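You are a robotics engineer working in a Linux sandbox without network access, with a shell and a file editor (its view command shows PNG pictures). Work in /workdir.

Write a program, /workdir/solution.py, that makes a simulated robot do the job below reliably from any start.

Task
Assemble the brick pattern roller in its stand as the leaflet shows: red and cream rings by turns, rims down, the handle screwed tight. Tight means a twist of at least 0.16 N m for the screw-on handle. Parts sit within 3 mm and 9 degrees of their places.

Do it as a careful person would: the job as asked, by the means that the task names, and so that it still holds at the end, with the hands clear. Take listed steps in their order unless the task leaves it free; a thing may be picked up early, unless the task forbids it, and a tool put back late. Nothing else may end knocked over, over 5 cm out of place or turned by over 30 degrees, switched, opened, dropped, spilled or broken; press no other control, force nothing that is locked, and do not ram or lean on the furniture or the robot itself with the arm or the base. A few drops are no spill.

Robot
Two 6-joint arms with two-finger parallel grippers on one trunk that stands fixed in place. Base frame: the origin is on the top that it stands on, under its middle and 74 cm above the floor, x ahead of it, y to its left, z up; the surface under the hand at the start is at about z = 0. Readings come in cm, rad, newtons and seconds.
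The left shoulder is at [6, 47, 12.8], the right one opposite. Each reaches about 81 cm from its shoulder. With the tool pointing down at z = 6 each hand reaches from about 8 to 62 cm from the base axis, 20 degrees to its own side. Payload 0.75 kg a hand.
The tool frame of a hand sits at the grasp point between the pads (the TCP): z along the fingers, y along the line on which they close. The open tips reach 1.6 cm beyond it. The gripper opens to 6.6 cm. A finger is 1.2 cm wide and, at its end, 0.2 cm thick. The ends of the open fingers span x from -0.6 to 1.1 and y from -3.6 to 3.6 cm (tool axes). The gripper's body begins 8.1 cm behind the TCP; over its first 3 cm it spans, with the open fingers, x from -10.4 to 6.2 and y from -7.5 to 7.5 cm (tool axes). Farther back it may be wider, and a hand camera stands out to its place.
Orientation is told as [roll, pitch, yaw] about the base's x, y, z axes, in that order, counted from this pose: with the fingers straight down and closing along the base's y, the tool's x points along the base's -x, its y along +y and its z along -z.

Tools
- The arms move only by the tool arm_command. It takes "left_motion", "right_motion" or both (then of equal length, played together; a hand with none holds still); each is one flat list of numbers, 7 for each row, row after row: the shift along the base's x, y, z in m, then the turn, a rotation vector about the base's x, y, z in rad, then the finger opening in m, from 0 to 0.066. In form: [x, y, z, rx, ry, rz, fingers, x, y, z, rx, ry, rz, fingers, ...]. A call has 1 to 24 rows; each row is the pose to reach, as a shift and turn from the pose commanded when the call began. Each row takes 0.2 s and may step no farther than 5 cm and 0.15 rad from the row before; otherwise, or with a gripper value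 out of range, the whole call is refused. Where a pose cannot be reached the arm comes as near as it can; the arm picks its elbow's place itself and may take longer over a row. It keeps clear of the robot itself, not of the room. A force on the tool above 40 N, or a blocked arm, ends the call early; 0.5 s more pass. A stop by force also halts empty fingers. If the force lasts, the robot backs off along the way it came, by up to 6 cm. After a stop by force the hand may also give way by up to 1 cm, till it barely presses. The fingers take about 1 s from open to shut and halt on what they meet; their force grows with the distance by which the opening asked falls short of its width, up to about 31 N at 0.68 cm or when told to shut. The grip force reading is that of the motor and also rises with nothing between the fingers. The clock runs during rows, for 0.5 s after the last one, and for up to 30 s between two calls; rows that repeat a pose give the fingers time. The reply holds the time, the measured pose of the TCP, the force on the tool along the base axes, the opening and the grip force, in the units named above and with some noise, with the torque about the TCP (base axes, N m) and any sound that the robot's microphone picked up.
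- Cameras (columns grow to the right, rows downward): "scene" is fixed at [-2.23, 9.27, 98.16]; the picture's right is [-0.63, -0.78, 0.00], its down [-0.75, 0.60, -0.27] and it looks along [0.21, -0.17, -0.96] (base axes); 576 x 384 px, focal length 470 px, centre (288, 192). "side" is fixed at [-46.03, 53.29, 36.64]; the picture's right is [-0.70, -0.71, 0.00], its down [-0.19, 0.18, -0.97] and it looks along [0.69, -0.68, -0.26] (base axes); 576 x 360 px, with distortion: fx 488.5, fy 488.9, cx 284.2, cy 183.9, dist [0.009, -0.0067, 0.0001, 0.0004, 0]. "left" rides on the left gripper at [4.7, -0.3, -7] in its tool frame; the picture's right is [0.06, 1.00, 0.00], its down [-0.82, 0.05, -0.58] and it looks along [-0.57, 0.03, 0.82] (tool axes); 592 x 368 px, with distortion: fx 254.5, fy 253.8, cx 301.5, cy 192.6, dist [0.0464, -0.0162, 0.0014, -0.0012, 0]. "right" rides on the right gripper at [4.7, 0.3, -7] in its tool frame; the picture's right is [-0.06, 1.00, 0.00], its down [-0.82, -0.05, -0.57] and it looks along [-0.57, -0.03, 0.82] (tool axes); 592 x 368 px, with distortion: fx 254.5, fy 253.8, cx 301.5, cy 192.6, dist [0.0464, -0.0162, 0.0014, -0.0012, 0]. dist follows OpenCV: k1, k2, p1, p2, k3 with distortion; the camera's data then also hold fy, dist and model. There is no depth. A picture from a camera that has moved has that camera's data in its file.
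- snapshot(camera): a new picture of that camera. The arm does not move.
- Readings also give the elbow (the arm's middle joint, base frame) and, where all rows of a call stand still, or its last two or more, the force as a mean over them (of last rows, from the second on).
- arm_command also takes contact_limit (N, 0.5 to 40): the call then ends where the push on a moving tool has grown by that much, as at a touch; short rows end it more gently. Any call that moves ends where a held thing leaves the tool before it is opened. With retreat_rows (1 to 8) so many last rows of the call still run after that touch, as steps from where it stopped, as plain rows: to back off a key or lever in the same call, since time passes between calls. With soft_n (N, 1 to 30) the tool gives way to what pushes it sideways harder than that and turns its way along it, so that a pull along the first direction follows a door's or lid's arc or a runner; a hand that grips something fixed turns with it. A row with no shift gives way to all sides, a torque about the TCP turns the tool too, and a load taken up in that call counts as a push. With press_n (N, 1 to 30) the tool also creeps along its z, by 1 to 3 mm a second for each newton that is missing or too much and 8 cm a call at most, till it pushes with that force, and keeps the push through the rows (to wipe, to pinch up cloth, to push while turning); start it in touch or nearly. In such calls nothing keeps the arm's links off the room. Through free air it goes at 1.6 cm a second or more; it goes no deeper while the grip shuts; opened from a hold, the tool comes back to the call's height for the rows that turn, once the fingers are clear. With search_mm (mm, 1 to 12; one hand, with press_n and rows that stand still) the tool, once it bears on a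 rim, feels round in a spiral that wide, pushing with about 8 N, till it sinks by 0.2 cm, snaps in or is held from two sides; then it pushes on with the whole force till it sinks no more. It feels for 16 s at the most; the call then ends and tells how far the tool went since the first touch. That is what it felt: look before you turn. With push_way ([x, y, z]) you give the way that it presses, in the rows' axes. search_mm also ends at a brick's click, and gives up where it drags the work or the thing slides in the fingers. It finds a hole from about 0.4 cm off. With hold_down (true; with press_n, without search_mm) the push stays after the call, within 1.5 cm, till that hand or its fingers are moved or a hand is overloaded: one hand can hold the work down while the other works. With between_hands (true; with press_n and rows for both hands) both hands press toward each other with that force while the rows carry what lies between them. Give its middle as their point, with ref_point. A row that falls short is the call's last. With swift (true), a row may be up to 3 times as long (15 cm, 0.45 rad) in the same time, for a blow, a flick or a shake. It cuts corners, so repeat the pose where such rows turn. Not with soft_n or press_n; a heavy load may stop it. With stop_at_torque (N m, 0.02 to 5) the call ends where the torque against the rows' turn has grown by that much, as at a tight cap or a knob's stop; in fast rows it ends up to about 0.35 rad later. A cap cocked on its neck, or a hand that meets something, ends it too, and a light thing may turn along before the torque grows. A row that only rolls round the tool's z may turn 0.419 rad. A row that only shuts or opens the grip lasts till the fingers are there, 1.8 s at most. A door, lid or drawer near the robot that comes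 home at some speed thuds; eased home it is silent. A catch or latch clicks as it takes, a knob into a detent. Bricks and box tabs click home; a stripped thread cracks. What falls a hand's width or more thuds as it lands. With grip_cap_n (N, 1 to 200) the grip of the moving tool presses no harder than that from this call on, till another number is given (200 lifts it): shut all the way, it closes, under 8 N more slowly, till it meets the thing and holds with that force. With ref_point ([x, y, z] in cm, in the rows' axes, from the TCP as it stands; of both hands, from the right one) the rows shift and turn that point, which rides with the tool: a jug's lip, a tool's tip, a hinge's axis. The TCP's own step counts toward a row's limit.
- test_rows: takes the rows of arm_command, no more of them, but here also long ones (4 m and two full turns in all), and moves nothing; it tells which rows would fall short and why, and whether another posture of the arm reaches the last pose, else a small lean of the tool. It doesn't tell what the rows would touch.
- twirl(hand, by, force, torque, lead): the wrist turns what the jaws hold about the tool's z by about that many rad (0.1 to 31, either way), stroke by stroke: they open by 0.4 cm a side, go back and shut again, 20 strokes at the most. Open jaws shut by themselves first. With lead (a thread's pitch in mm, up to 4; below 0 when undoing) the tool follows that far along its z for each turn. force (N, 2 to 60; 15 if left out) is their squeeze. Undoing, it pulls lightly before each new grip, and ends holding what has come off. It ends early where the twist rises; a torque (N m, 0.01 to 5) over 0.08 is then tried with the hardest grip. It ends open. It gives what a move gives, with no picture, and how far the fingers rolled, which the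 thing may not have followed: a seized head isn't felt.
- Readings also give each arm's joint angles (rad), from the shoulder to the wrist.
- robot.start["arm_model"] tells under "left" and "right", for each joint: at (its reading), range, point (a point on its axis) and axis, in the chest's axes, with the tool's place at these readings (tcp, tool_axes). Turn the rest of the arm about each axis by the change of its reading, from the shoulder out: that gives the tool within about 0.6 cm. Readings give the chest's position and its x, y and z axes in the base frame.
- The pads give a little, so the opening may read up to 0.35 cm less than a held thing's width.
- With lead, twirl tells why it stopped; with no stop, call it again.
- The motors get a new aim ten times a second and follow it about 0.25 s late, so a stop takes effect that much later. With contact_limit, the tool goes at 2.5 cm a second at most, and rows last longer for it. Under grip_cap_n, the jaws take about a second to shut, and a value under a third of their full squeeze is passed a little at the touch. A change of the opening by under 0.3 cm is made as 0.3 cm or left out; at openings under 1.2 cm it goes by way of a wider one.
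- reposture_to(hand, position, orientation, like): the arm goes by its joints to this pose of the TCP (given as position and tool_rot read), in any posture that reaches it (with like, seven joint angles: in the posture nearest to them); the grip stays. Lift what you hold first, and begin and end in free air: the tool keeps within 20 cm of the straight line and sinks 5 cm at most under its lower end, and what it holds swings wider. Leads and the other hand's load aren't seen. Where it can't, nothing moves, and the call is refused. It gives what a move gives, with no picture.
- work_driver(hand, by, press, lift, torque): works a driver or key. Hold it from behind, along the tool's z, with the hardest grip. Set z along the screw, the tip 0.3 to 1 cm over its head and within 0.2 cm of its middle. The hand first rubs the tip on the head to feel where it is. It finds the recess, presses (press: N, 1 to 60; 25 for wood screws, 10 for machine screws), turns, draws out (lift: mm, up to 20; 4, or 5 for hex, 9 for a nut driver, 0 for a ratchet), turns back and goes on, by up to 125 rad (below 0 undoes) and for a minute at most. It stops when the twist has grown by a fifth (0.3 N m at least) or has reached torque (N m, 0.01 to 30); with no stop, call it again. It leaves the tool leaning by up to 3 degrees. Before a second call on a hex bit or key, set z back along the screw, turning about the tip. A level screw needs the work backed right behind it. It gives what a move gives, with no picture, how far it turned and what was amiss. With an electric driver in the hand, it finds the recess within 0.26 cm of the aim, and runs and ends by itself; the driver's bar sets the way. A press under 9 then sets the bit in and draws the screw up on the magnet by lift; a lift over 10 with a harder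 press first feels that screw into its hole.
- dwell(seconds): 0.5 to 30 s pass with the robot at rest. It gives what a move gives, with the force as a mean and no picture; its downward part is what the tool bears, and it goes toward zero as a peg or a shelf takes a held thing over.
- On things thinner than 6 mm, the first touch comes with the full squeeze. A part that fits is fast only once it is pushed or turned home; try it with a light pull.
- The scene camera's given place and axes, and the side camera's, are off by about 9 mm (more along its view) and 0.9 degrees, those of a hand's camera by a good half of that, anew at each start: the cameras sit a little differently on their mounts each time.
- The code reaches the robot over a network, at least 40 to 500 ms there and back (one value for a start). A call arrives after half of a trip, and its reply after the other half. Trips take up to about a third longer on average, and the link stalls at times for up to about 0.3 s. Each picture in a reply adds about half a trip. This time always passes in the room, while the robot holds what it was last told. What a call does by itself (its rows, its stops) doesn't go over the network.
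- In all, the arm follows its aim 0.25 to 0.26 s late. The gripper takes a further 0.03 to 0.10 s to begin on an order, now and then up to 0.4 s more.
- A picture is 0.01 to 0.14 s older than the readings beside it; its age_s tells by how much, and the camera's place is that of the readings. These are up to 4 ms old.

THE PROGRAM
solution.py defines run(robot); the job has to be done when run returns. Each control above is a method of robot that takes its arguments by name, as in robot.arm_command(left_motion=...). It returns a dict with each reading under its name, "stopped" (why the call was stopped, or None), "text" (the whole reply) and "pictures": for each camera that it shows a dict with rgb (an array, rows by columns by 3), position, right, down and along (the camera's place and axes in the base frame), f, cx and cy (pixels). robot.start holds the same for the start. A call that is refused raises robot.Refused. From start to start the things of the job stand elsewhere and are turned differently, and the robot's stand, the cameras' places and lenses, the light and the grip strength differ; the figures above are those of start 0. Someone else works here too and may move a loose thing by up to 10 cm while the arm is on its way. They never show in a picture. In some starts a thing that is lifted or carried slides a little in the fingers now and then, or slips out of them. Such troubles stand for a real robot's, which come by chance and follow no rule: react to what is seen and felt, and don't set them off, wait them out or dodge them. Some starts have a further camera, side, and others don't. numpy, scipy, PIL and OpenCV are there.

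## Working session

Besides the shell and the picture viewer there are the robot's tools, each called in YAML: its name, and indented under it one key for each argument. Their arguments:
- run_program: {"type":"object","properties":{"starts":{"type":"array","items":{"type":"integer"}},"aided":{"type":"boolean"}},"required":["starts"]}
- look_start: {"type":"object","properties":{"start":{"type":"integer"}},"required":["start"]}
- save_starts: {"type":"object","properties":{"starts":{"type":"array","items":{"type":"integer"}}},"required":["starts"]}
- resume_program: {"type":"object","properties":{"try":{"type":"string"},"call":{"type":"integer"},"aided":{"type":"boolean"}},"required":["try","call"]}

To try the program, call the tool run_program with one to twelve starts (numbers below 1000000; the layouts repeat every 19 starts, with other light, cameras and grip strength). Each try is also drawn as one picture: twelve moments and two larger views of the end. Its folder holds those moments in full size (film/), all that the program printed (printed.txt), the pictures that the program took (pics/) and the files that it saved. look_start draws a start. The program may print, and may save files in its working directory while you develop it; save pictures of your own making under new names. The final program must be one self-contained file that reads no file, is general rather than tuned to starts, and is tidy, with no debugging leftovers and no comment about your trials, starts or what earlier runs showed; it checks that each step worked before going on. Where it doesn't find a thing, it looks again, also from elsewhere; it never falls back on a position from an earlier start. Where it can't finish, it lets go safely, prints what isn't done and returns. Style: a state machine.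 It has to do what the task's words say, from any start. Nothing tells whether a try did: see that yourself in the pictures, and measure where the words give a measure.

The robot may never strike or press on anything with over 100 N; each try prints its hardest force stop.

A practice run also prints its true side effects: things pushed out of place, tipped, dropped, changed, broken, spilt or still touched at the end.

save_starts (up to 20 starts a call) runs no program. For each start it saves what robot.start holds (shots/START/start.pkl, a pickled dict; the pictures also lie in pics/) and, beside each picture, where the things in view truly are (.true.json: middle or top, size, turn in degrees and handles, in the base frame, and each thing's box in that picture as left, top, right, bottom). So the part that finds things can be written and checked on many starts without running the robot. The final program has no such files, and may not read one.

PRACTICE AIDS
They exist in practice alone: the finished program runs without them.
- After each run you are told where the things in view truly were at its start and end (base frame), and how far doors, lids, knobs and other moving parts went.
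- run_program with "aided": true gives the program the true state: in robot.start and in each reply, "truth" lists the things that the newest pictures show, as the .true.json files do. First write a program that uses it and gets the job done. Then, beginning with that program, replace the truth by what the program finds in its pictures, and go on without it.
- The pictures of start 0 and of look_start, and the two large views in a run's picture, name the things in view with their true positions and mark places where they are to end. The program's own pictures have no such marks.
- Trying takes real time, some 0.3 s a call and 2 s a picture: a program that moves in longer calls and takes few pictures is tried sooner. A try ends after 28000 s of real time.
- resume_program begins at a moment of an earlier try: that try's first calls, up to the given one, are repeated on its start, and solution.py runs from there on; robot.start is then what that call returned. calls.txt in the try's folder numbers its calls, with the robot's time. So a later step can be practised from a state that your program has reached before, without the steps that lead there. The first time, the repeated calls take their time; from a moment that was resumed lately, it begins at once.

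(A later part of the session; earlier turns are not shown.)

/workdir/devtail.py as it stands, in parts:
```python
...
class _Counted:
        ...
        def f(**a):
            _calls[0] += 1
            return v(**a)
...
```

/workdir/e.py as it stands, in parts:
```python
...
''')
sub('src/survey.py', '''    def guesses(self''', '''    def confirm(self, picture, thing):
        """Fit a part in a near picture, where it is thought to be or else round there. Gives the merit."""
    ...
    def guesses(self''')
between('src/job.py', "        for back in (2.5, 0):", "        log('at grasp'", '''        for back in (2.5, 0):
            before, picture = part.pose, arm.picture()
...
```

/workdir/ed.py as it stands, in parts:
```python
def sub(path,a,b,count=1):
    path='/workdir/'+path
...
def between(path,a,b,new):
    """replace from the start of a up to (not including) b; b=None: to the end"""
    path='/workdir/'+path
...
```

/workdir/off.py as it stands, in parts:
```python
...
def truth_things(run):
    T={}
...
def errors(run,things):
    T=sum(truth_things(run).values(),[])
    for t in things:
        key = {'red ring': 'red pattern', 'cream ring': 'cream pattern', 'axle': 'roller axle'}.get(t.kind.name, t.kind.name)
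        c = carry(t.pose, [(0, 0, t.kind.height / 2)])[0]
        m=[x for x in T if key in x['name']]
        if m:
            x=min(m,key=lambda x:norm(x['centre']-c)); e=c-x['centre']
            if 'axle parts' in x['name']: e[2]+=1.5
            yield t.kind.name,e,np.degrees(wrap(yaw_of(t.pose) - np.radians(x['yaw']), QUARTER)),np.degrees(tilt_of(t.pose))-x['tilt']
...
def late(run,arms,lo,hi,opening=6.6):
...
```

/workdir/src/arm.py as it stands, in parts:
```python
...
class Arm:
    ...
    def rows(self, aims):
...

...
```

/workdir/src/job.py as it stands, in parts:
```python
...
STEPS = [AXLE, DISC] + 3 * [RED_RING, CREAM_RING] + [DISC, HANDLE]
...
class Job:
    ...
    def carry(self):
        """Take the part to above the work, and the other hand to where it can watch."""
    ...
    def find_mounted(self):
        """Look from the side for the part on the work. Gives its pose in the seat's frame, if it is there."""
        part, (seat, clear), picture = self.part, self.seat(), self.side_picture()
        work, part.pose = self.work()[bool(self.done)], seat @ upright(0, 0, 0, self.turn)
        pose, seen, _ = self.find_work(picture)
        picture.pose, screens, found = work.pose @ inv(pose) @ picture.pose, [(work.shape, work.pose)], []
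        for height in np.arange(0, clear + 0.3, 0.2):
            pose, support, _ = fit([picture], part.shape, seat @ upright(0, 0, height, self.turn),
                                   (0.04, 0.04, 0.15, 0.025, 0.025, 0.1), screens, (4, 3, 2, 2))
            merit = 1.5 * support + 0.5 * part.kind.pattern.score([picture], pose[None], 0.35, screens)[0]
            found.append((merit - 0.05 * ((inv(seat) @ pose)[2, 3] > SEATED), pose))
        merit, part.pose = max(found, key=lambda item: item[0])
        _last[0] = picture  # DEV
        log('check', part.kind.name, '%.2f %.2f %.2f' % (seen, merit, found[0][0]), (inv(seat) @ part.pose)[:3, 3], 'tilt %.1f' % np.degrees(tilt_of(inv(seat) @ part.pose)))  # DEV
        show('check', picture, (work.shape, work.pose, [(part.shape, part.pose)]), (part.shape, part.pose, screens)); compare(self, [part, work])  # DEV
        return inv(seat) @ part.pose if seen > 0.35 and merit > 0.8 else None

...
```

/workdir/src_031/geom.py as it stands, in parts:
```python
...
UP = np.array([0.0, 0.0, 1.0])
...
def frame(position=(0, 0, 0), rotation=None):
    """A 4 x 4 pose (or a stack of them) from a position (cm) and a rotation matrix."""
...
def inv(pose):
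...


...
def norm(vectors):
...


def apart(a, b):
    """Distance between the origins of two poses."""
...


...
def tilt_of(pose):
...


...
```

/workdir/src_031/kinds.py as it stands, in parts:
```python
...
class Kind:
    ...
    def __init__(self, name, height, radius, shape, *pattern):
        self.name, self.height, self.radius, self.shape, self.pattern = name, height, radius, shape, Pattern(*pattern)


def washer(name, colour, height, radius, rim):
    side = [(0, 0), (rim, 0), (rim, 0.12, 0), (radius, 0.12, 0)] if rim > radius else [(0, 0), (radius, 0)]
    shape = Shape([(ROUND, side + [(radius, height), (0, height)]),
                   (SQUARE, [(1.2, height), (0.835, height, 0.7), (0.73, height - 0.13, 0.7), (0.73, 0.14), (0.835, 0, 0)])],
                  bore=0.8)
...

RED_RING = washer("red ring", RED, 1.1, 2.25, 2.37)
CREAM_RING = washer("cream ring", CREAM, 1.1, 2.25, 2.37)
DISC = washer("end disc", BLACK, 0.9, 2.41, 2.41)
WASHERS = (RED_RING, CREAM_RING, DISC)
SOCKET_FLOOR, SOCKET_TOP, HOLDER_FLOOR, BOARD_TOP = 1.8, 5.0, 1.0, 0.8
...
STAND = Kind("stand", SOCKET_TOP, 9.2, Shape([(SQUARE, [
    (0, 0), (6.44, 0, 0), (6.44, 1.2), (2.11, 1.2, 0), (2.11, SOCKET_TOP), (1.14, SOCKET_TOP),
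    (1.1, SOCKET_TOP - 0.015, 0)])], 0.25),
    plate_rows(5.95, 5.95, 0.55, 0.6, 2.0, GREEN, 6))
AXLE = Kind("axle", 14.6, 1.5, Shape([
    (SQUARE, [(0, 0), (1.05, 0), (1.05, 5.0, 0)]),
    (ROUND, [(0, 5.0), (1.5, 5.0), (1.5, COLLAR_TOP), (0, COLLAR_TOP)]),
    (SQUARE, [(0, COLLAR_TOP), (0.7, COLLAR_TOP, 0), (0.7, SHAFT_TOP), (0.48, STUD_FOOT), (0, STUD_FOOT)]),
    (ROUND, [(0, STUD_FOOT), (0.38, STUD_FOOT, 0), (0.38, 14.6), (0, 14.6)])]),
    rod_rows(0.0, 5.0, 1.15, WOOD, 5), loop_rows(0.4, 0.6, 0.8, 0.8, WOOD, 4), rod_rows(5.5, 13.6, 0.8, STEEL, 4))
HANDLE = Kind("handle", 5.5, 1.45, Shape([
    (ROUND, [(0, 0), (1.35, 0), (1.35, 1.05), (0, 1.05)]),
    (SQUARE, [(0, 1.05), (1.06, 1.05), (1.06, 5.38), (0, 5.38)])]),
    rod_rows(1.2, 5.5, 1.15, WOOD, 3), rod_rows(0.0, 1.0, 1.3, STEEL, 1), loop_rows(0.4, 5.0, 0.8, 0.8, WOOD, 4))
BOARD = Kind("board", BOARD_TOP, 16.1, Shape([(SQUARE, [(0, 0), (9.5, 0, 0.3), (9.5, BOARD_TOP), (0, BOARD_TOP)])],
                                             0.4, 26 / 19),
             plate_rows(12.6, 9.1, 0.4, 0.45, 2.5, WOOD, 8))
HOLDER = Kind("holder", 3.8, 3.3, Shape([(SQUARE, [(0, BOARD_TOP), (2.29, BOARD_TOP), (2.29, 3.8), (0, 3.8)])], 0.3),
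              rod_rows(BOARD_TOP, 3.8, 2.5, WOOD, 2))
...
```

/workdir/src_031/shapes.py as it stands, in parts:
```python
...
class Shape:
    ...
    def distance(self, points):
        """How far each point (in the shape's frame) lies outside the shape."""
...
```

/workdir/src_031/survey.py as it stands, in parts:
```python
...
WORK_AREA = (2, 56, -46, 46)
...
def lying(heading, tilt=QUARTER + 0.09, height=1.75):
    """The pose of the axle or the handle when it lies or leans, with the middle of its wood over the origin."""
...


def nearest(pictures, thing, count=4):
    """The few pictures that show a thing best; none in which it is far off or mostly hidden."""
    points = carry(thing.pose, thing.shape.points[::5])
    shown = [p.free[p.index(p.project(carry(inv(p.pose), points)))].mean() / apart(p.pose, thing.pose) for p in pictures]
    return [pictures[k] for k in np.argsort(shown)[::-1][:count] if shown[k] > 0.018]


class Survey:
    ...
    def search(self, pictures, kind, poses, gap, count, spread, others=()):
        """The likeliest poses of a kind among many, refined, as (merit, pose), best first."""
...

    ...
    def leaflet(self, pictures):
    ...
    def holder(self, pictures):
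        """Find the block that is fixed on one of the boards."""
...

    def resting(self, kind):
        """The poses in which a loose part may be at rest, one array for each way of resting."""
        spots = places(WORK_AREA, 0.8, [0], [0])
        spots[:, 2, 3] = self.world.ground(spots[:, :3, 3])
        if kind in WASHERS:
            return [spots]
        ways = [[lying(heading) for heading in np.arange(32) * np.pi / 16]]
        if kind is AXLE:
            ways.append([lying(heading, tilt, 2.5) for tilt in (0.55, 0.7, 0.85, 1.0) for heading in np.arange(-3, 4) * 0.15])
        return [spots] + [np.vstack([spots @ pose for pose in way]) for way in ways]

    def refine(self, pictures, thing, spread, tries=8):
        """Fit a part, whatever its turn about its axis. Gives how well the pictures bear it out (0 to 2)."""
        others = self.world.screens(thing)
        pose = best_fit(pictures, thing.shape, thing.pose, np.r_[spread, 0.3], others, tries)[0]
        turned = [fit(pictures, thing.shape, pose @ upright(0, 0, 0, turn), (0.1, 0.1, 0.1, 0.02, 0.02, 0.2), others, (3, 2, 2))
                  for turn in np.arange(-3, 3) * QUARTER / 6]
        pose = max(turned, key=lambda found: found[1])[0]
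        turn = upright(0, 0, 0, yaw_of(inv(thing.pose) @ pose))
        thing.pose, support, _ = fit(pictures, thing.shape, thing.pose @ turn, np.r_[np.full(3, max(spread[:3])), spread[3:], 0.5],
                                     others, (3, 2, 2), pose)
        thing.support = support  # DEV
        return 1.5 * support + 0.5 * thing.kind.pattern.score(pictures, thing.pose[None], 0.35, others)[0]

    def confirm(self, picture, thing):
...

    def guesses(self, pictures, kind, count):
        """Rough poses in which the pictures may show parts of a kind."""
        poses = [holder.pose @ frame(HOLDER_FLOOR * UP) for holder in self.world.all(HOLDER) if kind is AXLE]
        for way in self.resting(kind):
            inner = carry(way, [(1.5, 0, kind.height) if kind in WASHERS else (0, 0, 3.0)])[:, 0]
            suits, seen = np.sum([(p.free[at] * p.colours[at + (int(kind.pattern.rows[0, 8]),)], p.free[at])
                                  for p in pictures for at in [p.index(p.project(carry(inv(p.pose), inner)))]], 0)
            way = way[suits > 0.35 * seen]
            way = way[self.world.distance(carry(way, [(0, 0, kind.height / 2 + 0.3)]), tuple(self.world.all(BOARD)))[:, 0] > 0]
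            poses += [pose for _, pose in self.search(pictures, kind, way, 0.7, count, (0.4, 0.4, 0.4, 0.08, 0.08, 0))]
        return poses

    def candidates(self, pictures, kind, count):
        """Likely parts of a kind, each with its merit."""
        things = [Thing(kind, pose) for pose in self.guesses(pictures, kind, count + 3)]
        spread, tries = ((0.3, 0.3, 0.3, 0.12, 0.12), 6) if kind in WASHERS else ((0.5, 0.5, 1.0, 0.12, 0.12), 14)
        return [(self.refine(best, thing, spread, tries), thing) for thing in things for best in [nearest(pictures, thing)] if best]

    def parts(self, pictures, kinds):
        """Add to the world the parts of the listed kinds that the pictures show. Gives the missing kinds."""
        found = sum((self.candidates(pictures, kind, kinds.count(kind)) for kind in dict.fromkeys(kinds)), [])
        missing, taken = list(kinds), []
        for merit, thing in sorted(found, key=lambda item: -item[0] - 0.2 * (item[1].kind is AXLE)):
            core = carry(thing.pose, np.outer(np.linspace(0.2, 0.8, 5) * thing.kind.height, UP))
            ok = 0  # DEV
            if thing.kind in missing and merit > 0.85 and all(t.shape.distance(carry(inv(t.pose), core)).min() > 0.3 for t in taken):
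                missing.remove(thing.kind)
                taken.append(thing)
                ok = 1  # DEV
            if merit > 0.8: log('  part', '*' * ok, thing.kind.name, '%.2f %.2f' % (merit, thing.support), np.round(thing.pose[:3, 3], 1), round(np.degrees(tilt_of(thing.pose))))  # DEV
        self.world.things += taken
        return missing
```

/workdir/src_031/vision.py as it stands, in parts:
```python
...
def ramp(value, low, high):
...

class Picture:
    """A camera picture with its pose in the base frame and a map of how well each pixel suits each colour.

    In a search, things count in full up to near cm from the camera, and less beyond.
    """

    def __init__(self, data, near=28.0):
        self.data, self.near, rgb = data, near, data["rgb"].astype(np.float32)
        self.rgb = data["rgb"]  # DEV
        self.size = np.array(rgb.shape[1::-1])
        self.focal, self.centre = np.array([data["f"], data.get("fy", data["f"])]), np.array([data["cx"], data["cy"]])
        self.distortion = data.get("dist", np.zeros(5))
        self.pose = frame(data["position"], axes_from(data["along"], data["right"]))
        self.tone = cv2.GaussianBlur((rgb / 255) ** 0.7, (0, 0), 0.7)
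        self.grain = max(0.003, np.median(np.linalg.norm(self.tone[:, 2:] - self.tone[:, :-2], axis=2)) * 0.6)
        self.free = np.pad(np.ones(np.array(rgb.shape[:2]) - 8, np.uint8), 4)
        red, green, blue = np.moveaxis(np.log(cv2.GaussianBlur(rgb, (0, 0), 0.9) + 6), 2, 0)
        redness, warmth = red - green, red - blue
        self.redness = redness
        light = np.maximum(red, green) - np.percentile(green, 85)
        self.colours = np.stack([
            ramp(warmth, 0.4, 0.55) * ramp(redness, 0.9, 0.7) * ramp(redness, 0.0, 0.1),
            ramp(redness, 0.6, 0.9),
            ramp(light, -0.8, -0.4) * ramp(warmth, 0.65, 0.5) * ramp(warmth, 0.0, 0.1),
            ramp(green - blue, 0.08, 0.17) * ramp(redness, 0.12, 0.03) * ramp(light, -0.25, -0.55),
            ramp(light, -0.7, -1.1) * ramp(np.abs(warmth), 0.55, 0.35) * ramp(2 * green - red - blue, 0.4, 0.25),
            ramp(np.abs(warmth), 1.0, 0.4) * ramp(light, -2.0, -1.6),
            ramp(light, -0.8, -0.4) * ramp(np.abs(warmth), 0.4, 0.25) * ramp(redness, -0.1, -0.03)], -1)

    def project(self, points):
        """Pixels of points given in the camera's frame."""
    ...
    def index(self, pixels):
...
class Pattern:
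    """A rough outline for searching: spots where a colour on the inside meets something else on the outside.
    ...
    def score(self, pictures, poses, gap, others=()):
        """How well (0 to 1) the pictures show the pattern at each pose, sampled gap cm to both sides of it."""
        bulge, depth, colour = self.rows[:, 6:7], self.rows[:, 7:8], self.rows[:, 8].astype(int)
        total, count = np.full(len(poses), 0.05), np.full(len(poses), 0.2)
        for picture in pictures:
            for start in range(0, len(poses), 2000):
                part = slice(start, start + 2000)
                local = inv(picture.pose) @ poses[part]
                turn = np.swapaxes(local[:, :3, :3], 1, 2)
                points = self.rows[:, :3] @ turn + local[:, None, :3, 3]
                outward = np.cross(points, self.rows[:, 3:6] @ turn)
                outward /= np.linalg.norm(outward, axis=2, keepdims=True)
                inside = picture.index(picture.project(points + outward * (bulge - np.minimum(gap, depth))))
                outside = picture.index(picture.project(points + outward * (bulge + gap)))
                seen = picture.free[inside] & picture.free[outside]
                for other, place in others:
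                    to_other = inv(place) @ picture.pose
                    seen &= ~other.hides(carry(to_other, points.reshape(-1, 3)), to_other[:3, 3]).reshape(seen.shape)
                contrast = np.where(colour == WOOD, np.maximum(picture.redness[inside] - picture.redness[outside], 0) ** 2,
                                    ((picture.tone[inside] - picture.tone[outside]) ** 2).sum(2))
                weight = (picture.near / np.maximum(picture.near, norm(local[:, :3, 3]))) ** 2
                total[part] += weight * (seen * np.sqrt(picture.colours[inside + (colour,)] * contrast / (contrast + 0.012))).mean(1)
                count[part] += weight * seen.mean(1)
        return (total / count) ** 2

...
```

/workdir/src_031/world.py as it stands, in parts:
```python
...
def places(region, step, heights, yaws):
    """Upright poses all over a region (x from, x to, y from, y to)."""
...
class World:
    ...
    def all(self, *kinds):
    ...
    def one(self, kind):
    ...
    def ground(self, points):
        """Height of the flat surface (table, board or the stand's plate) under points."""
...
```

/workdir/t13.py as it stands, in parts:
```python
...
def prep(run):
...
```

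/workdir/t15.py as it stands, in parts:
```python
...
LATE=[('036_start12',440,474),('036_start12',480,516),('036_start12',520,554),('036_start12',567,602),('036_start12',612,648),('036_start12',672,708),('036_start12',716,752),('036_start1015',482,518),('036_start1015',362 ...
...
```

```bash
cd /workdir && export OMP_NUM_THREADS=1 && cp -r src src_036 && python - <<'E'
from ed import *
sub('src/vision.py',"""        self.redness = redness
        light = np.maximum(red, green) - np.percentile(green, 85)
        self.colours = np.stack([""","""        self.redness = redness.astype(np.float16)
        light = np.maximum(red, green) - np.percentile(green, 85)
        self.colours = (255 * np.stack([""")
sub('src/vision.py',"""ramp(redness, -0.1, -0.03)], -1)
""","""ramp(redness, -0.1, -0.03)], -1)).astype(np.uint8)

    def suits(self, index, colour):
        \"\"\"How well (0 to 1) some pixels suit a colour.\"\"\"
        return self.colours[index + (colour,)] / 255
""")
sub('src/vision.py',"np.sqrt(picture.colours[inside + (colour,)] * contrast","np.sqrt(picture.suits(inside, colour) * contrast")
sub('src/vision.py','''"""A camera picture with its pose in the base frame and a map of how well each pixel suits each colour.''','''"""A camera picture with its pose in the base frame.''')
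between('src/survey.py','    def resting(self, kind):','    def refine(self','''    def coloured(self, pictures, kind, poses):
        """Those of the poses at which the pictures mostly have the colour of a kind, and no known thing is."""
        inner, vote = carry(poses, [(1.5, 0, kind.height) if kind in WASHERS else (0, 0, 3.0)])[:, 0], 0
        for picture in pictures:
            at = picture.index(picture.project(carry(inv(picture.pose), inner)))
            vote = vote + picture.free[at] * (picture.suits(at, int(kind.pattern.rows[0, 8])) - 0.35)
        middles = carry(poses[vote > 0], [(0, 0, kind.height / 2 + 0.3)])[:, 0]
        return poses[vote > 0][self.world.distance(middles, tuple(self.world.all(BOARD))) > 0]

''')
between('src/survey.py','    def guesses(self','    def parts(self','''    def guesses(self, pictures, kind, count):
        """Rough poses in which the pictures may show parts of a kind."""
        spots = places(WORK_AREA, 0.8, [0], [0])
        spots[:, 2, 3] = self.world.ground(spots[:, :3, 3])
        poses = [holder.pose @ frame(HOLDER_FLOOR * UP) for holder in self.world.all(HOLDER) if kind is AXLE]
        for way in resting(kind):
            likely = np.vstack([self.coloured(pictures, kind, spots @ pose) for pose in way])
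            poses += [pose for _, pose in self.search(pictures, kind, likely, 0.7, count, (0.4, 0.4, 0.4, 0.08, 0.08, 0))]
        return poses

    def candidates(self, pictures, kind, count):
        """Likely parts of a kind, each with its merit. That is less for one that isn't upright, seems to hang in
        the air or to be sunk in, or shows in one picture only."""
        spread, tries = ((0.3, 0.3, 0.3, 0.12, 0.12), 6) if kind in WASHERS else ((0.5, 0.5, 1.0, 0.12, 0.12), 14)
        for thing in (Thing(kind, pose) for pose in self.guesses(pictures, kind, count + 3)):
            best = nearest(pictures, thing)
            if best:
                merit, points = self.refine(best, thing, spread, tries), carry(thing.pose, thing.shape.points)
                gap = abs((points[:, 2] - self.world.ground(points)).min())
                thing.raw = merit, gap, len(best)  # DEV
                yield merit - 0.2 * ramp(tilt_of(thing.pose), 0.1, 0.3) - 0.3 * ramp(gap, 0.4, 1.2) - 0.15 * (len(best) == 1), thing

''')
sub('src/survey.py',"""        found = sum((self.candidates(pictures, kind, kinds.count(kind)) for kind in dict.fromkeys(kinds)), [])
""","""        found = [item for kind in dict.fromkeys(kinds) for item in self.candidates(pictures, kind, kinds.count(kind))]
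        self.found = found  # DEV
""")
sub('src/survey.py',"""def nearest(pictures""",'''def resting(kind):
    """The ways in which a loose part may be at rest over the origin, each as a list of poses."""
    ways = [[np.eye(4)]]
    if kind not in WASHERS:
        ways.append([lying(heading) for heading in np.arange(32) * np.pi / 16])
    if kind is AXLE:
        ways.append([lying(heading, tilt, 2.5) for tilt in (0.55, 0.7, 0.85, 1.0) for heading in np.arange(-3, 4) * 0.15])
    return ways


def nearest(pictures''')
sub('src/survey.py',"""        return 1.5 * support + 0.5 * thing.kind.pattern.score(pictures, thing.pose[None], 0.35, others)[0]
""","""        return thing.kind.merit(support, pictures, thing.pose, others)
""")
sub('src/job.py',"merit = 1.5 * support + 0.5 * part.kind.pattern.score([picture], pose[None], 0.35, screens)[0]","merit = part.kind.merit(support, [picture], pose, screens)")
sub('src/kinds.py',"""self.name, self.height, self.radius, self.shape, self.pattern = name, height, radius, shape, Pattern(*pattern)
""",'''self.name, self.height, self.radius, self.shape, self.pattern = name, height, radius, shape, Pattern(*pattern)

    def merit(self, support, pictures, pose, others):
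        """How well edges and colours bear out a fit (0 to 2). The handle's ferrule mirrors what is round it and
        hardly shows, which is allowed for."""
        return 1.5 * support + 0.5 * self.pattern.score(pictures, pose[None], 0.35, others)[0] + 0.1 * (self is HANDLE)
''')
E
cat > t16.py <<'E'
from t15 import *
import resource
KEY={'red ring': 'red pattern', 'cream ring': 'cream pattern', 'axle': 'roller axle'}
def istrue(run,t):
    T=sum(truth_things(run).values(),[]); c=carry(t.pose,[(0,0,t.kind.height/2)])[0]
    return any(KEY.get(t.kind.name,t.kind.name) in x['name'] and norm(c-x['centre'])<1.3 and abs(np.degrees(tilt_of(t.pose))-x['tilt'])<13 for x in T)
k=int(sys.argv[1])
for run,lo,hi in (LATE+[(r,0,0) for r in R])[k::2]:
    arms,W,P,scene,S=prep(run); kinds=STEPS
    if lo: P=late(run,arms,lo,hi); W.things.append(Thing(AXLE,W.one(STAND).pose@frame(1.8*UP))); kinds=[HANDLE]
    else: S.leaflet(P+[scene])
    n=len(W.things); miss=S.parts(P,kinds); taken=W.things[n:]; out=[]
    for kind in dict.fromkeys(kinds):
        tk=[(m,t) for m,t in S.found if t in taken and t.kind is kind]
        ph=[(m,t) for m,t in S.found if t.kind is kind and not istrue(run,t) and all(apart(t.pose,o.pose)>3.5 for o in taken if o.kind is not kind)]
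        m,t=min(tk,key=lambda x:x[0]) if tk else (0,None); pm,pt=max(ph,key=lambda x:x[0]) if ph else (0,None)
        out.append('%s %s%.2f(%.2f g%.1f n%d)/%.2f'%(kind.name[:3],'' if all(istrue(run,t) for _,t in tk) else 'WRONG',m,*(t.raw if t else (0,0,0)),pm))
    print(run[4:].replace('start',''),lo,[m.name for m in miss] or '',' '.join(out),flush=True)
print(resource.getrusage(0).ru_maxrss//1024)
E
(python t16.py 0 > v/a.txt 2>&1 & python t16.py 1 > v/b.txt 2>&1; wait); cat v/a.txt v/b.txt
```

```text
12 440  han 1.14(1.14 g0.1 n4)/0.84
12 520  han 1.08(1.08 g0.0 n4)/0.85
12 612  han 0.97(0.97 g0.1 n4)/0.66
12 716  han 1.07(1.07 g0.0 n4)/0.46
1008 0  axl 1.08(1.28 g0.0 n4)/0.66 end 1.21(1.21 g0.1 n4)/0.00 red 1.15(1.15 g0.3 n4)/0.02 cre 1.25(1.39 g0.0 n4)/0.36 han 1.27(1.27 g0.1 n2)/1.04
1012 0  axl 1.08(1.28 g0.1 n4)/0.67 end 1.33(1.33 g0.1 n4)/0.00 red 1.17(1.37 g0.1 n3)/0.10 cre 1.21(1.21 g0.0 n4)/0.22 han 1.35(1.35 g0.2 n2)/0.79
1015 0  axl 1.26(1.46 g0.1 n4)/0.66 end 1.34(1.34 g0.0 n4)/0.15 red 1.18(1.30 g0.2 n4)/0.50 cre 1.21(1.21 g0.1 n4)/0.37 han 1.18(1.18 g0.2 n2)/1.04
1019 0  axl 1.19(1.39 g0.0 n4)/0.68 end 1.33(1.33 g0.2 n4)/0.24 red 1.21(1.21 g0.3 n4)/0.43 cre 1.33(1.34 g0.4 n4)/0.53 han 1.28(1.28 g0.1 n3)/0.59
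1022 0  axl 1.14(1.34 g0.1 n4)/0.57 end 1.11(1.11 g0.2 n4)/0.00 red 1.17(1.19 g0.3 n4)/0.44 cre 1.20(1.21 g0.0 n4)/0.60 han 1.10(1.10 g0.0 n4)/0.77
1024 0  axl 1.00(1.20 g0.0 n4)/0.64 end 1.24(1.24 g0.1 n4)/0.61 red 1.11(1.23 g0.1 n4)/0.36 cre 1.24(1.24 g0.2 n4)/0.39 han 1.09(1.09 g0.2 n4)/0.50
11 0  axl 1.05(1.25 g0.1 n4)/0.56 end 1.32(1.32 g0.1 n4)/0.00 red 1.22(1.35 g0.3 n2)/0.17 cre 1.41(1.41 g0.0 n4)/0.13 han 1.11(1.11 g0.2 n3)/1.10
13 0  axl 1.05(1.25 g0.3 n4)/0.39 end 1.27(1.27 g0.1 n4)/0.25 red 1.32(1.32 g0.2 n4)/0.20 cre 1.29(1.46 g0.2 n4)/0.39 han 1.14(1.14 g0.0 n4)/1.05
15 0  axl 1.12(1.32 g0.2 n4)/0.63 end 1.27(1.27 g0.3 n4)/0.00 red 1.19(1.19 g0.0 n4)/0.41 cre 1.22(1.22 g0.2 n4)/0.26 han 1.16(1.16 g0.1 n4)/0.90
17 0  axl 0.90(1.10 g0.2 n4)/0.70 end 1.11(1.11 g0.0 n4)/0.09 red 1.14(1.37 g0.2 n1)/0.45 cre 1.28(1.28 g0.3 n4)/0.45 han 1.05(1.05 g0.1 n4)/0.82
10 0  axl 1.00(1.00 g0.3 n4)/0.37 end 1.09(1.15 g0.3 n4)/0.00 red 1.14(1.19 g0.0 n4)/0.21 cre 1.15(1.35 g0.1 n4)/0.23 han 1.14(1.14 g0.3 n4)/0.66
2 0  axl 0.88(0.88 g0.2 n4)/0.41 end 1.44(1.44 g0.1 n4)/0.17 red 1.34(1.34 g0.0 n4)/0.47 cre 1.36(1.36 g0.0 n4)/0.30 han 1.31(1.31 g0.0 n4)/0.54
6 0  axl 0.98(1.18 g0.2 n4)/0.57 end 1.13(1.29 g0.1 n4)/0.36 red WRONG0.90(0.90 g0.3 n2)/0.90 cre 1.30(1.30 g0.2 n4)/0.36 han 1.03(1.03 g0.3 n4)/0.81
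8 0  axl 1.11(1.31 g0.1 n4)/0.61 end 1.24(1.24 g0.1 n4)/0.50 red 1.22(1.40 g0.2 n2)/0.00 cre 1.33(1.33 g0.1 n4)/0.53 han 1.19(1.19 g0.3 n4)/1.10
1 0  axl 1.17(1.37 g0.1 n4)/0.47 end 1.43(1.43 g0.1 n4)/0.56 red 1.25(1.25 g0.0 n4)/-0.05 cre 1.21(1.35 g0.2 n4)/0.34 han 1.23(1.23 g0.1 n2)/1.08
4 0  axl 1.06(1.26 g0.1 n4)/0.67 end 1.26(1.37 g0.2 n4)/0.70 red 1.23(1.23 g0.0 n4)/0.74 cre 1.24(1.38 g0.1 n4)/0.78 han 1.18(1.18 g0.1 n3)/0.86
337
12 480  han 0.97(0.97 g0.1 n4)/0.67
12 567  han 1.02(1.02 g0.2 n3)/0.41
12 672  han 0.86(0.86 g0.2 n4)/0.64
1015 482  han 1.23(1.23 g0.0 n4)/0.74
1011 0  axl 1.12(1.32 g0.0 n4)/0.52 end 1.19(1.27 g0.1 n4)/0.00 red 1.36(1.36 g0.1 n4)/0.46 cre 1.18(1.34 g0.1 n4)/0.65 han 1.15(1.15 g0.2 n4)/0.92
1013 0  axl 1.01(1.21 g0.1 n4)/0.61 end 1.22(1.22 g0.3 n4)/0.00 red 1.20(1.40 g0.2 n2)/0.00 cre 1.28(1.28 g0.1 n4)/0.31 han 1.13(1.13 g0.2 n4)/0.88
1018 0  axl 1.24(1.44 g0.1 n2)/0.45 end 1.39(1.39 g0.1 n4)/1.01 red 1.28(1.42 g0.1 n2)/0.00 cre 1.46(1.46 g0.2 n4)/0.27 han 1.23(1.23 g0.1 n3)/1.12
1020 0  axl 1.18(1.38 g0.0 n4)/0.61 end 1.29(1.29 g0.2 n4)/0.25 red 1.36(1.36 g0.3 n3)/0.06 cre 1.40(1.58 g0.1 n4)/0.48 han 1.14(1.14 g0.0 n4)/1.11
1023 0  axl 1.23(1.43 g0.1 n2)/0.61 end 1.19(1.19 g0.3 n4)/0.50 red 1.27(1.27 g0.1 n4)/-0.07 cre 1.34(1.34 g0.1 n4)/-0.09 han 1.12(1.12 g0.2 n4)/1.03
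12 0  axl 1.17(1.37 g0.1 n4)/0.32 end 1.25(1.25 g0.0 n4)/0.44 red 1.32(1.32 g0.1 n4)/0.14 cre 1.34(1.34 g0.0 n4)/0.49 han 1.12(1.12 g0.1 n4)/0.68
12 0  axl 1.15(1.35 g0.1 n4)/0.54 end 1.30(1.30 g0.0 n4)/0.55 red 1.32(1.32 g0.1 n4)/-0.02 cre 1.38(1.38 g0.0 n4)/0.62 han 1.23(1.23 g0.1 n4)/0.69
14 0  axl 1.00(1.00 g0.3 n4)/0.31 end 1.08(1.16 g0.3 n4)/0.12 red 1.18(1.18 g0.0 n4)/0.31 cre 1.31(1.31 g0.1 n4)/0.37 han 1.11(1.11 g0.2 n4)/0.67
16 0  axl 1.01(1.36 g0.1 n1)/0.57 end 1.29(1.29 g0.2 n4)/0.00 red 1.31(1.31 g0.0 n4)/0.48 cre 1.35(1.35 g0.2 n4)/0.38 han 1.08(1.08 g0.1 n4)/1.07
18 0  axl 0.96(0.96 g0.3 n4)/0.42 end 1.16(1.29 g0.1 n4)/0.22 red 1.29(1.29 g0.1 n4)/-0.06 cre 1.27(1.47 g0.1 n4)/0.46 han 1.17(1.17 g0.1 n4)/0.65
11 0  axl 1.10(1.30 g0.0 n4)/0.69 end 1.30(1.30 g0.0 n4)/0.11 red 1.20(1.34 g0.2 n2)/0.02 cre 1.36(1.36 g0.0 n4)/0.28 han 1.12(1.12 g0.1 n3)/1.08
5 0  axl 1.16(1.36 g0.1 n4)/0.74 end 1.14(1.14 g0.0 n4)/0.40 red 1.23(1.43 g0.2 n3)/0.00 cre 1.30(1.30 g0.2 n4)/0.45 han 1.08(1.08 g0.0 n4)/0.88
7 0 ['axle'] axl 0.00(0.00 g0.0 n0)/0.47 end 1.41(1.41 g0.0 n4)/0.47 red 1.41(1.41 g0.0 n4)/0.00 cre 1.46(1.64 g0.3 n4)/0.14 han 1.22(1.22 g0.1 n4)/0.62
9 0  axl 0.93(0.93 g0.1 n4)/0.32 end 1.25(1.29 g0.1 n4)/0.00 red 1.22(1.39 g0.2 n2)/0.00 cre 1.30(1.30 g0.2 n4)/0.12 han 1.08(1.08 g0.1 n4)/0.64
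3 0  axl 0.99(0.99 g0.4 n4)/0.34 end 1.26(1.26 g0.1 n4)/0.00 red 1.19(1.19 g0.2 n4)/0.16 cre 1.16(1.33 g0.1 n4)/0.16 han 1.17(1.17 g0.3 n3)/0.58
0 0  axl 1.03(1.04 g0.4 n4)/0.10 end 1.38(1.38 g0.1 n4)/0.00 red 1.24(1.24 g0.1 n4)/0.00 cre 1.20(1.28 g0.4 n4)/0.34 han 1.04(1.04 g0.1 n4)/0.63
338
```

```bash
cd /workdir && sed -i 's/thing.kind in missing and merit > 0.85/thing.kind in missing and merit > 0.8/' src/survey.py && for r in 036_start1012 036_start1018 036_start1020 036_start1011; do echo $r; grep -E ' stroke ' runs/$r/log.txt | tail -7 | cut -c1-170; done
```

```text
036_start1012
766 stroke 1.57 turns 4.61 True twist 0.051 rise 0.001 [ 0.2    0.013  0.054  0.002 -0.006  0.002] 2.09 [1.5, 3.0, 8.0]
771 stroke 0.00 turns 4.86 True twist 0.064 rise 0.014 [0.156 0.209 0.018 0.008 0.004 0.003] 2.09 [6.8, 15.8, 6.6]
787 stroke 1.57 turns 5.11 True twist 0.033 rise -0.018 [ 0.165 -0.004 -0.065  0.001 -0.004  0.003] 2.09 [3.9, 11.7, 14.2]
792 stroke 0.00 turns 5.36 True twist 0.059 rise 0.009 [ 0.089  0.131 -0.086  0.007  0.003  0.002] 2.09 [6.7, 17.2, 7.0]
811 stroke 1.57 turns 5.61 True twist 0.126 rise 0.075 [ 0.091  0.035 -0.076  0.003 -0.002  0.016] 2.09 [5.4, 14.2, 15.3]
816 stroke 0.57 turns 5.76 False twist 0.311 rise 0.261 [-0.244  0.106 -0.074  0.009 -0.002 -0.   ] 2.32 [-3.5, -9.8, -1.8]
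816 stroke 0.52 turns 5.77 True twist 0.630 rise 0.579 [-0.249  0.095 -0.074  0.009 -0.002  0.048] 2.32 [0.3, 2.9, 9.7]
036_start1018
774 stroke 1.57 turns 4.58 True twist 0.013 rise -0.027 [ 0.104  0.013  0.035  0.009 -0.004  0.005] 2.08 [2.7, 8.8, 2.6]
778 stroke 0.00 turns 4.83 True twist 0.060 rise 0.020 [ 0.035  0.122 -0.01   0.004  0.009  0.005] 2.08 [1.9, 7.0, 1.8]
794 stroke 1.57 turns 5.08 True twist 0.041 rise 0.001 [ 0.092 -0.032 -0.025  0.007 -0.003  0.005] 2.08 [4.2, 14.8, 6.3]
798 stroke 0.00 turns 5.33 True twist 0.042 rise 0.002 [ 0.012  0.17  -0.04   0.001  0.006  0.005] 2.08 [4.1, 12.9, 7.2]
814 stroke 1.57 turns 5.58 True twist 0.096 rise 0.056 [ 0.132 -0.046 -0.025  0.007 -0.001  0.011] 2.08 [2.8, 8.8, 2.6]
820 stroke 0.62 turns 5.73 False twist -0.003 rise -0.044 [-0.067  0.025 -0.067  0.012  0.008 -0.   ] 2.11 [-0.3, -3.7, -0.5]
821 stroke 0.57 turns 5.74 True twist 0.465 rise 0.424 [-0.133  0.096 -0.068  0.006  0.004  0.045] 2.11 [-1.7, -6.8, 3.9]
036_start1020
821 stroke 0.00 turns 4.99 True twist 0.046 rise 0.005 [-0.036  0.138 -0.083  0.006  0.005  0.001] 2.09 [4.4, 14.2, 5.0]
839 stroke 1.57 turns 5.24 True twist 0.063 rise 0.022 [ 0.097  0.023  0.061  0.006 -0.009  0.008] 2.09 [4.3, 14.4, 7.8]
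845 stroke 0.00 turns 5.49 True twist 0.040 rise -0.000 [0.018 0.136 0.002 0.006 0.009 0.003] 2.09 [5.8, 15.6, 6.6]
863 stroke 2.22 turns 5.63 False twist -0.061 rise -0.101 [ 0.15  -0.005 -0.035  0.003 -0.009 -0.   ] 2.09 [-1.1, -3.7, 0.2]
864 stroke 2.17 turns 5.64 True twist 0.266 rise 0.225 [ 0.144  0.052 -0.035  0.001 -0.009  0.031] 2.09 [1.6, 4.5, 14.0]
865 stroke 2.12 turns 5.65 True twist 0.240 rise 0.199 [ 0.092  0.072 -0.035  0.001 -0.007  0.034] 2.09 [-0.1, -3.3, 8.4]
866 stroke 2.07 turns 5.66 True twist 0.328 rise 0.288 [ 0.041  0.089 -0.034  0.001 -0.005  0.035] 2.09 [-0.1, -2.6, 8.9]
036_start1011
870 stroke 1.57 turns 5.11 True twist 0.058 rise 0.018 [ 0.163  0.032  0.023  0.005 -0.008  0.003] 2.08 [4.3, 11.0, 6.6]
874 stroke 0.00 turns 5.36 True twist 0.087 rise 0.042 [-0.063  0.103 -0.068  0.008  0.011  0.004] 2.11 [4.9, 11.4, 7.8]
893 stroke 1.60 turns 5.60 False twist -0.024 rise -0.073 [-0.005  0.056 -0.119  0.006 -0.006  0.   ] 2.08 [0.3, 1.0, 0.0]
894 stroke 1.55 turns 5.61 True twist 0.198 rise 0.149 [ 0.029  0.096 -0.12   0.007 -0.007  0.029] 2.08 [2.9, 9.0, 15.3]
895 stroke 1.50 turns 5.62 True twist 0.289 rise 0.240 [ 0.018  0.117 -0.035  0.009 -0.008  0.032] 2.08 [3.2, 8.6, 14.3]
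896 stroke 1.45 turns 5.63 True twist 0.302 rise 0.253 [-0.024  0.104 -0.095  0.008 -0.006  0.04 ] 2.08 [1.0, 4.1, 13.8]
896 stroke 1.40 turns 5.64 True twist 0.375 rise 0.326 [-0.003  0.156 -0.04   0.011 -0.009  0.043] 2.11 [3.1, 8.0, 16.2]
```

```bash
cd /workdir && for r in runs/036_* runs/031_* runs/030_*; do echo -n "$(basename $r):$(grep -c reposture $r/calls.txt)/$(grep -c REFUSED $r/log.txt) "; done; echo; grep -E 'STATE|TROUBLE|REFUSED|route|travel|fused|lower' runs/036_start1023/log.txt | awk '$1>100 && $1<290' | cut -c1-210 | head -70
```

```text
036_start1008:2/0 036_start1011:2/0 036_start1012:2/0 036_start1013:2/0 036_start1015:2/0 036_start1018:2/0 036_start1019:2/0 036_start1020:2/0 036_start1022:2/0 036_start1023:2/2 036_start1024:2/0 036_start12:2/0 031_start11:2/0 031_start12:2/5 031_start13:2/0 031_start14:2/0 031_start15:2/0 031_start16:2/1 031_start17:2/0 031_start18:2/0 030_start10:2/0 030_start11:2/10 030_start2:2/0 030_start5:2/0 030_start6:2/0 030_start7:2/0 030_start8:2/0 030_start9:2/0 
110 STATE carry call 54 done 0
110 route 2.5021119199253423
110 travel right height 0 margin 0.00 True [ 1.175  0.115  2.177  2.211  0.623 -2.471]
120 travel left height 0 margin 0.00 True [ 1.08  -0.236  2.222  0.501  0.777 -0.498]
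124 STATE insert call 57 done 0
124 travel left height 0 margin 0.00 True [ 0.884  0.211  1.656  0.519  1.309 -1.711]
128 fused [-0.262  0.361 -0.016  0.004  0.008  0.012] 0.09 offset [-0.405  0.209  5.831  0.005  0.011  0.022]
135 fused [0.211 0.221 0.074 0.003 0.002 0.033] 0.11 offset [ 0.069  0.245  4.677 -0.001  0.008 -0.004]
143 STATE lower call 77 done 0
144   lower 2.9 [-0.055 -0.211  3.234 -0.004 -0.005 -0.006] [0.2, 0.2, 5.8]
145   lower 2.4 [ 0.253 -0.271  3.215 -0.007 -0.024 -0.008] [0.6, -0.8, 10.6]
146 TROUBLE the axle did not go on -> carry
146 STATE carry call 80 done 0
146 route 2.6276676256900866
146 travel left height 0 margin 0.00 True [ 0.25 -0.75  2.    0.    1.5   0.25]
153 travel right height 25 margin 0.00 True [ 1.171  0.123  2.178 -0.89  -0.629  0.631]
155 REFUSED reposture_to it found no way there; nothing moved {'hand': 'right', 'position': [18.778594601013932, 2.3072001303858656, 26.35541452486789], 'like': [1.2172677557185627, -0.04449920961564537, 0.0, 2
155 TROUBLE the way to the stand is blocked -> find_stand
155 STATE find_stand call 84 done 0
155 travel right height 0 margin 0.00 True [ 0.25 -0.75  2.    0.    1.5   0.25]
163 STATE carry call 87 done 0
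163 route 4.288459833637833
163 travel right height 0 margin 0.00 True [ 1.167  0.103  2.197  2.239  0.634 -2.499]
173 travel left height 0 margin 0.00 True [ 1.159 -0.223  2.194  0.437  0.748 -0.021]
176 STATE insert call 90 done 0
176 travel left height 0 margin 0.00 True [ 0.942 -0.063  1.979  0.523  0.909 -2.214]
182 fused [-0.667  0.036  0.113 -0.002 -0.006  0.028] 0.09 offset [-1.271 -0.084  5.698 -0.008  0.031  0.   ]
189 fused [-0.028  0.101  0.125 -0.002 -0.01   0.032] 0.11 offset [-0.417  0.017  4.702 -0.001  0.004 -0.009]
197 STATE lower call 110 done 0
197   lower 2.9 [ 0.001 -0.3    3.368  0.    -0.008 -0.004] [-0.4, 0.2, 7.1]
198   lower 2.4 [ 0.363 -0.414  3.3   -0.001 -0.031 -0.007] [-0.3, -2.9, 12.4]
200 TROUBLE the axle did not go on -> carry
200 STATE carry call 113 done 0
200 route 4.483133056367615
200 travel left height 0 margin 0.00 True [ 0.25 -0.75  2.    0.    1.5   0.25]
207 travel right height 25 margin 0.00 True [ 1.17   0.138  2.174 -0.877 -0.653  0.623]
210 REFUSED reposture_to it found no way there; nothing moved {'hand': 'right', 'position': [18.9571595561821, 2.509763599689588, 26.14658986860636], 'like': [1.21612998270594, -0.0334809223311768, 0.0, 2.05054
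210 TROUBLE the way to the stand is blocked -> find_stand
210 STATE find_stand call 117 done 0
210 travel right height 0 margin 0.00 True [ 0.25 -0.75  2.    0.    1.5   0.25]
217 STATE carry call 120 done 0
217 route 6.181410030845093
217 travel right height 0 margin 0.00 True [ 1.164  0.113  2.197  2.256  0.656 -2.513]
227 travel left height 0 margin 0.00 True [ 1.135 -0.143  2.072  0.37   0.878 -0.305]
231 STATE insert call 123 done 0
231 travel left height 0 margin 0.00 True [ 1.008 -0.013  1.862  0.392  0.98  -2.179]
236 fused [-0.653  0.089  0.083  0.007  0.007  0.026] 0.09 offset [-1.127  0.11   5.599  0.014  0.051 -0.01 ]
240 fused [0.019 0.138 0.045 0.01  0.006 0.039] 0.10 offset [0.021 0.31  4.66  0.005 0.001 0.012]
243 STATE lower call 135 done 0
244   lower 2.9 [-0.015  0.202  3.03   0.003 -0.005 -0.002] [1.0, 1.0, 4.3]
245   lower 2.4 [-0.056  0.162  2.458  0.001 -0.008 -0.005] [-0.2, 2.9, 3.3]
246   lower 1.8 [ 0.042  0.103  1.855 -0.004 -0.001  0.003] [-3.8, -6.6, 2.0]
247   lower 1.2 [-0.041  0.097  1.144  0.001 -0.002 -0.003] [1.1, 2.4, 1.4]
248   lower 0.0 [-0.051 -0.006  0.023  0.001 -0.002 -0.004] [0.6, 1.1, 3.4]
251 STATE check call 143 done 0
251 travel left height 0 margin 0.00 True [ 0.907  0.025  1.926  0.551  1.068 -1.478]
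254 STATE choose call 145 done 1
254 STATE pick call 145 done 1
254 travel right height 0 margin 0.00 True [ 0.25 -0.75  2.    0.    1.5   0.25]
265 travel left height 0 margin 0.00 True [ 1.162  0.641  1.19   0.313  0.847 -0.619]
270 TROUBLE the end disc is not as it was seen -> look_round
270 STATE look_round call 152 done 1
270 travel left height 0 margin 0.00 True [ 0.25 -0.75  2.    0.    1.5   0.25]
277 travel left height 0 margin 0.00 True [ 1.135 -0.332  2.001 -0.     1.473  0.007]
280 travel left height 0 margin 0.00 True [ 1.292  0.245  1.343 -0.029  1.963  0.579]
282 travel left height 0 margin 0.00 True [ 0.502 -0.185  1.863 -0.     1.464  0.006]
285 travel left height 0 margin 0.00 True [ 0.729 -0.007  1.651  0.001  1.598  0.005]
287 travel left height 0 margin 0.00 True [ 0.994  0.142  1.478 -0.     1.521  0.005]
289 travel left height 0 margin 0.00 True [ 0.874 -0.198  1.836  0.129  1.445 -1.259]
```

```bash
cd /workdir && grep -E 'settle|miss |lower|fused|truth' runs/036_start1023/log.txt | awk '$1>127 && $1<146 || $1>188 && $1<199' | cut -c1-170; python lo.py 036 2>&1 | tail -15
```

```text
128     miss left [-1.  2. -1.  1. -3. -3.] lead [ -2.  -3. -17.   6.   5.  -3.]
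128 fused [-0.262  0.361 -0.016  0.004  0.008  0.012] 0.09 offset [-0.405  0.209  5.831  0.005  0.011  0.022]
128   truth axle [15.4  1.8 15. ] err [ 0.82  0.38 -0.19] yaw -172.0 err -1.6 tilt 0.2/1
128   truth stand [15.6  2.   2.5] err [ 0.83  0.59 -0.12] yaw -83.0 err -1.2 tilt 0.2/0
129     miss right [-1. -2.  6. -2. -9. -0.] lead [ 2. -3. -0.  6.  5. -3.]
129   settle 0 [ 0.327 -0.049 -0.108  0.004  0.012  0.   ]
130     miss right [ -6.  -2.  -1. -20.  -2.  12.] lead [  3. -24. -17.  -2.  -4.   5.]
132     miss right [ -5.   0.  -1. -13.  -1.  11.] lead [-2. -2. -4.  8. 11. -3.]
132   settle 1 [ 0.072 -0.132 -0.047 -0.001  0.004  0.001]
132     miss right [ 3.  0.  1.  1. -2.  5.] lead [  7. -23. -16.  12.  -3.  -4.]
133     miss right [ 4. -4.  5. 10. -4. -5.] lead [  1.  -2.  -3.  17.  11. -11.]
133   settle 2 [ 0.008  0.109 -0.054  0.003  0.001  0.002]
134     miss right [ 1.  2.  4.  6. -2. -7.] lead [  5. -23. -16.  11.  -1.  -7.]
135     miss right [ 2.  1. -2.  1. -1. -2.] lead [-2. -0. -6. 10. 14. -7.]
135   settle end [-0.047  0.046  0.079 -0.001 -0.001 -0.002]
135 fused [0.211 0.221 0.074 0.003 0.002 0.033] 0.11 offset [ 0.069  0.245  4.677 -0.001  0.008 -0.004]
135   truth axle [15.5  2.1 13.7] err [ 0.84  0.37 -0.12] yaw -173.0 err -3.4 tilt 0.5/0
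135   truth stand [15.6  2.   2.5] err [ 1.06  0.39 -0.19] yaw -83.0 err -1.2 tilt 0.2/0
137     miss right [-3.  4. -3.  1.  5.  2.] lead [-3. -1. -5. 10. 14. -6.]
137   settle 0 [-0.021 -0.135  0.062  0.    -0.004  0.004]
138     miss right [ 1.  2.  1.  5.  3. -4.] lead [  5. -24. -19.   7.  -0.  -3.]
139     miss right [ 2.  1.  3.  6.  0. -7.] lead [-1. -3. -2.  9. 10. -7.]
139   settle 1 [ 0.124  0.076  0.015  0.     0.001 -0.001]
140     miss right [-3.  2. -5. -4. -2.  1.] lead [  4. -25. -19.   4.  -2.   0.]
141     miss right [ 0.  1.  3.  2.  3. -7.] lead [-3. -4. -4.  5. 10. -2.]
141   settle 2 [ 0.108  0.056 -0.014 -0.001  0.    -0.004]
142     miss right [ 1.  2. -3. -1.  1. -1.] lead [  6. -27. -16.   7.  -0.  -1.]
143     miss right [-1.  4. -8. -3.  2.  5.] lead [-3. -5. -6.  4.  8.  3.]
143   settle end [-0.165 -0.095  0.155 -0.002 -0.004  0.001]
143 STATE lower call 77 done 0
144     miss right [-1. -6. -3.  4. -5. -2.] lead [-2. -8. -0.  6.  6. -1.]
144   lower 2.9 [-0.055 -0.211  3.234 -0.004 -0.005 -0.006] [0.2, 0.2, 5.8]
145     miss right [  0. -14.  -5.  14.   3.  -7.] lead [-2. -8. -0.  6.  6. -1.]
145   lower 2.4 [ 0.253 -0.271  3.215 -0.007 -0.024 -0.008] [0.6, -0.8, 10.6]
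189     miss right [ 2. -8. 11.  6. -2. -7.] lead [-1. -7. -2. 10.  4.  1.]
189   settle end [ 0.082  0.127 -0.231  0.003  0.003 -0.001]
189 fused [-0.028  0.101  0.125 -0.002 -0.01   0.032] 0.11 offset [-0.417  0.017  4.702 -0.001  0.004 -0.009]
189   truth axle [15.7  1.8 13.7] err [ 0.79  0.4  -0.16] yaw -173.0 err -3.3 tilt 0.8/1
189   truth stand [15.6  2.   2.5] err [ 0.87  0.52 -0.26] yaw -83.0 err -0.9 tilt 0.0/0
191     miss right [-0.  3. -1. -2. -2.  3.] lead [ -2.  -2. -19.   6.   6.   6.]
191   settle 0 [ 0.134 -0.023  0.04  -0.     0.004  0.002]
192     miss right [-1.  1. -3. -7. -6.  5.] lead [  2. -25. -18.  -2.  -1.  10.]
193     miss right [-1.  5. -8. -4.  3. -2.] lead [ -2.  -3. -10.   7.   7.   4.]
193   settle 1 [-0.134 -0.09   0.145 -0.002 -0.004 -0.006]
194     miss right [-3.  1.  0. -2.  7.  1.] lead [  3. -25. -16.   3.   4.   7.]
195     miss right [-3.  7. -5.  1.  6. -4.] lead [-1. -6. -5. 10.  5.  5.]
195   settle 2 [ 0.01  -0.172  0.101  0.    -0.004 -0.002]
196     miss right [ -0.   4.   0.  12.   3. -15.] lead [  6. -26. -16.   5.  -1.   6.]
197     miss right [-1. -4.  0. -6. -2. 10.] lead [  1. -10.  -1.  10.   1.   8.]
197   settle end [-0.123 -0.009 -0.083 -0.001 -0.     0.004]
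197 STATE lower call 110 done 0
197     miss right [-1. -9. -2.  0. -2.  5.] lead [ 2. -7. -1. 14.  2.  1.]
197   lower 2.9 [ 0.001 -0.3    3.368  0.    -0.008 -0.004] [-0.4, 0.2, 7.1]
198     miss right [ -1. -16.  -6.  12.   9.   1.] lead [ 2. -7. -1. 14.  2.  1.]
198   lower 2.4 [ 0.363 -0.414  3.3   -0.001 -0.031 -0.007] [-0.3, -2.9, 12.4]
   step 1 lag [-0.57 -0.15  0.01  0.13  0.28] lat [0.08 0.15 0.2 ] F [4.35 5.53 6.1 ]
   step 2 lag [-0.55 -0.14  0.02  0.18  0.33] lat [0.08 0.14 0.21] F [4.4 5.2 5.9]
   step 3 lag [-0.45 -0.16  0.01  0.13  0.34] lat [0.07 0.13 0.21] F [4.45 5.4  8.3 ]
   last lag [-0.16 -0.05  0.02  0.12  0.27] lat [0.07 0.16 0.28] F [ 4.85  6.83 13.1 ]
('handle', 'check') 11
   step 0 lag [-0.13 -0.11  0.    0.21  0.27] lat [0.11 0.15 0.17] F [4.6 5.1 5.6]
   step 1 lag [0.55 0.58 0.64 0.69 0.7 ] lat [0.13 0.27 0.28] F [15.1 16.2 16.3]
   step 2 lag [0.61 0.62 0.71 0.84 0.85] lat [0.13 0.21 0.32] F [4.1 6.2 9.5]
   last lag [0.61 0.62 0.71 0.84 0.85] lat [0.13 0.21 0.32] F [4.1 6.2 9.5]
('axle', 'carry') 2
   step 0 lag [0.33 0.35 0.4  0.45 0.47] lat [0.26 0.29 0.3 ] F [6.45 6.97 7.1 ]
   step 1 lag [0.81 0.82 0.86 0.89 0.9 ] lat [0.46 0.53 0.55] F [11.5  12.22 12.4 ]
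   last lag [0.81 0.82 0.86 0.89 0.9 ] lat [0.46 0.53 0.55] F [11.5  12.22 12.4 ]
start1023 [-0.06 -0.21  0.25 -0.27]
start1023 [ 0.   -0.3   0.36 -0.41]
```

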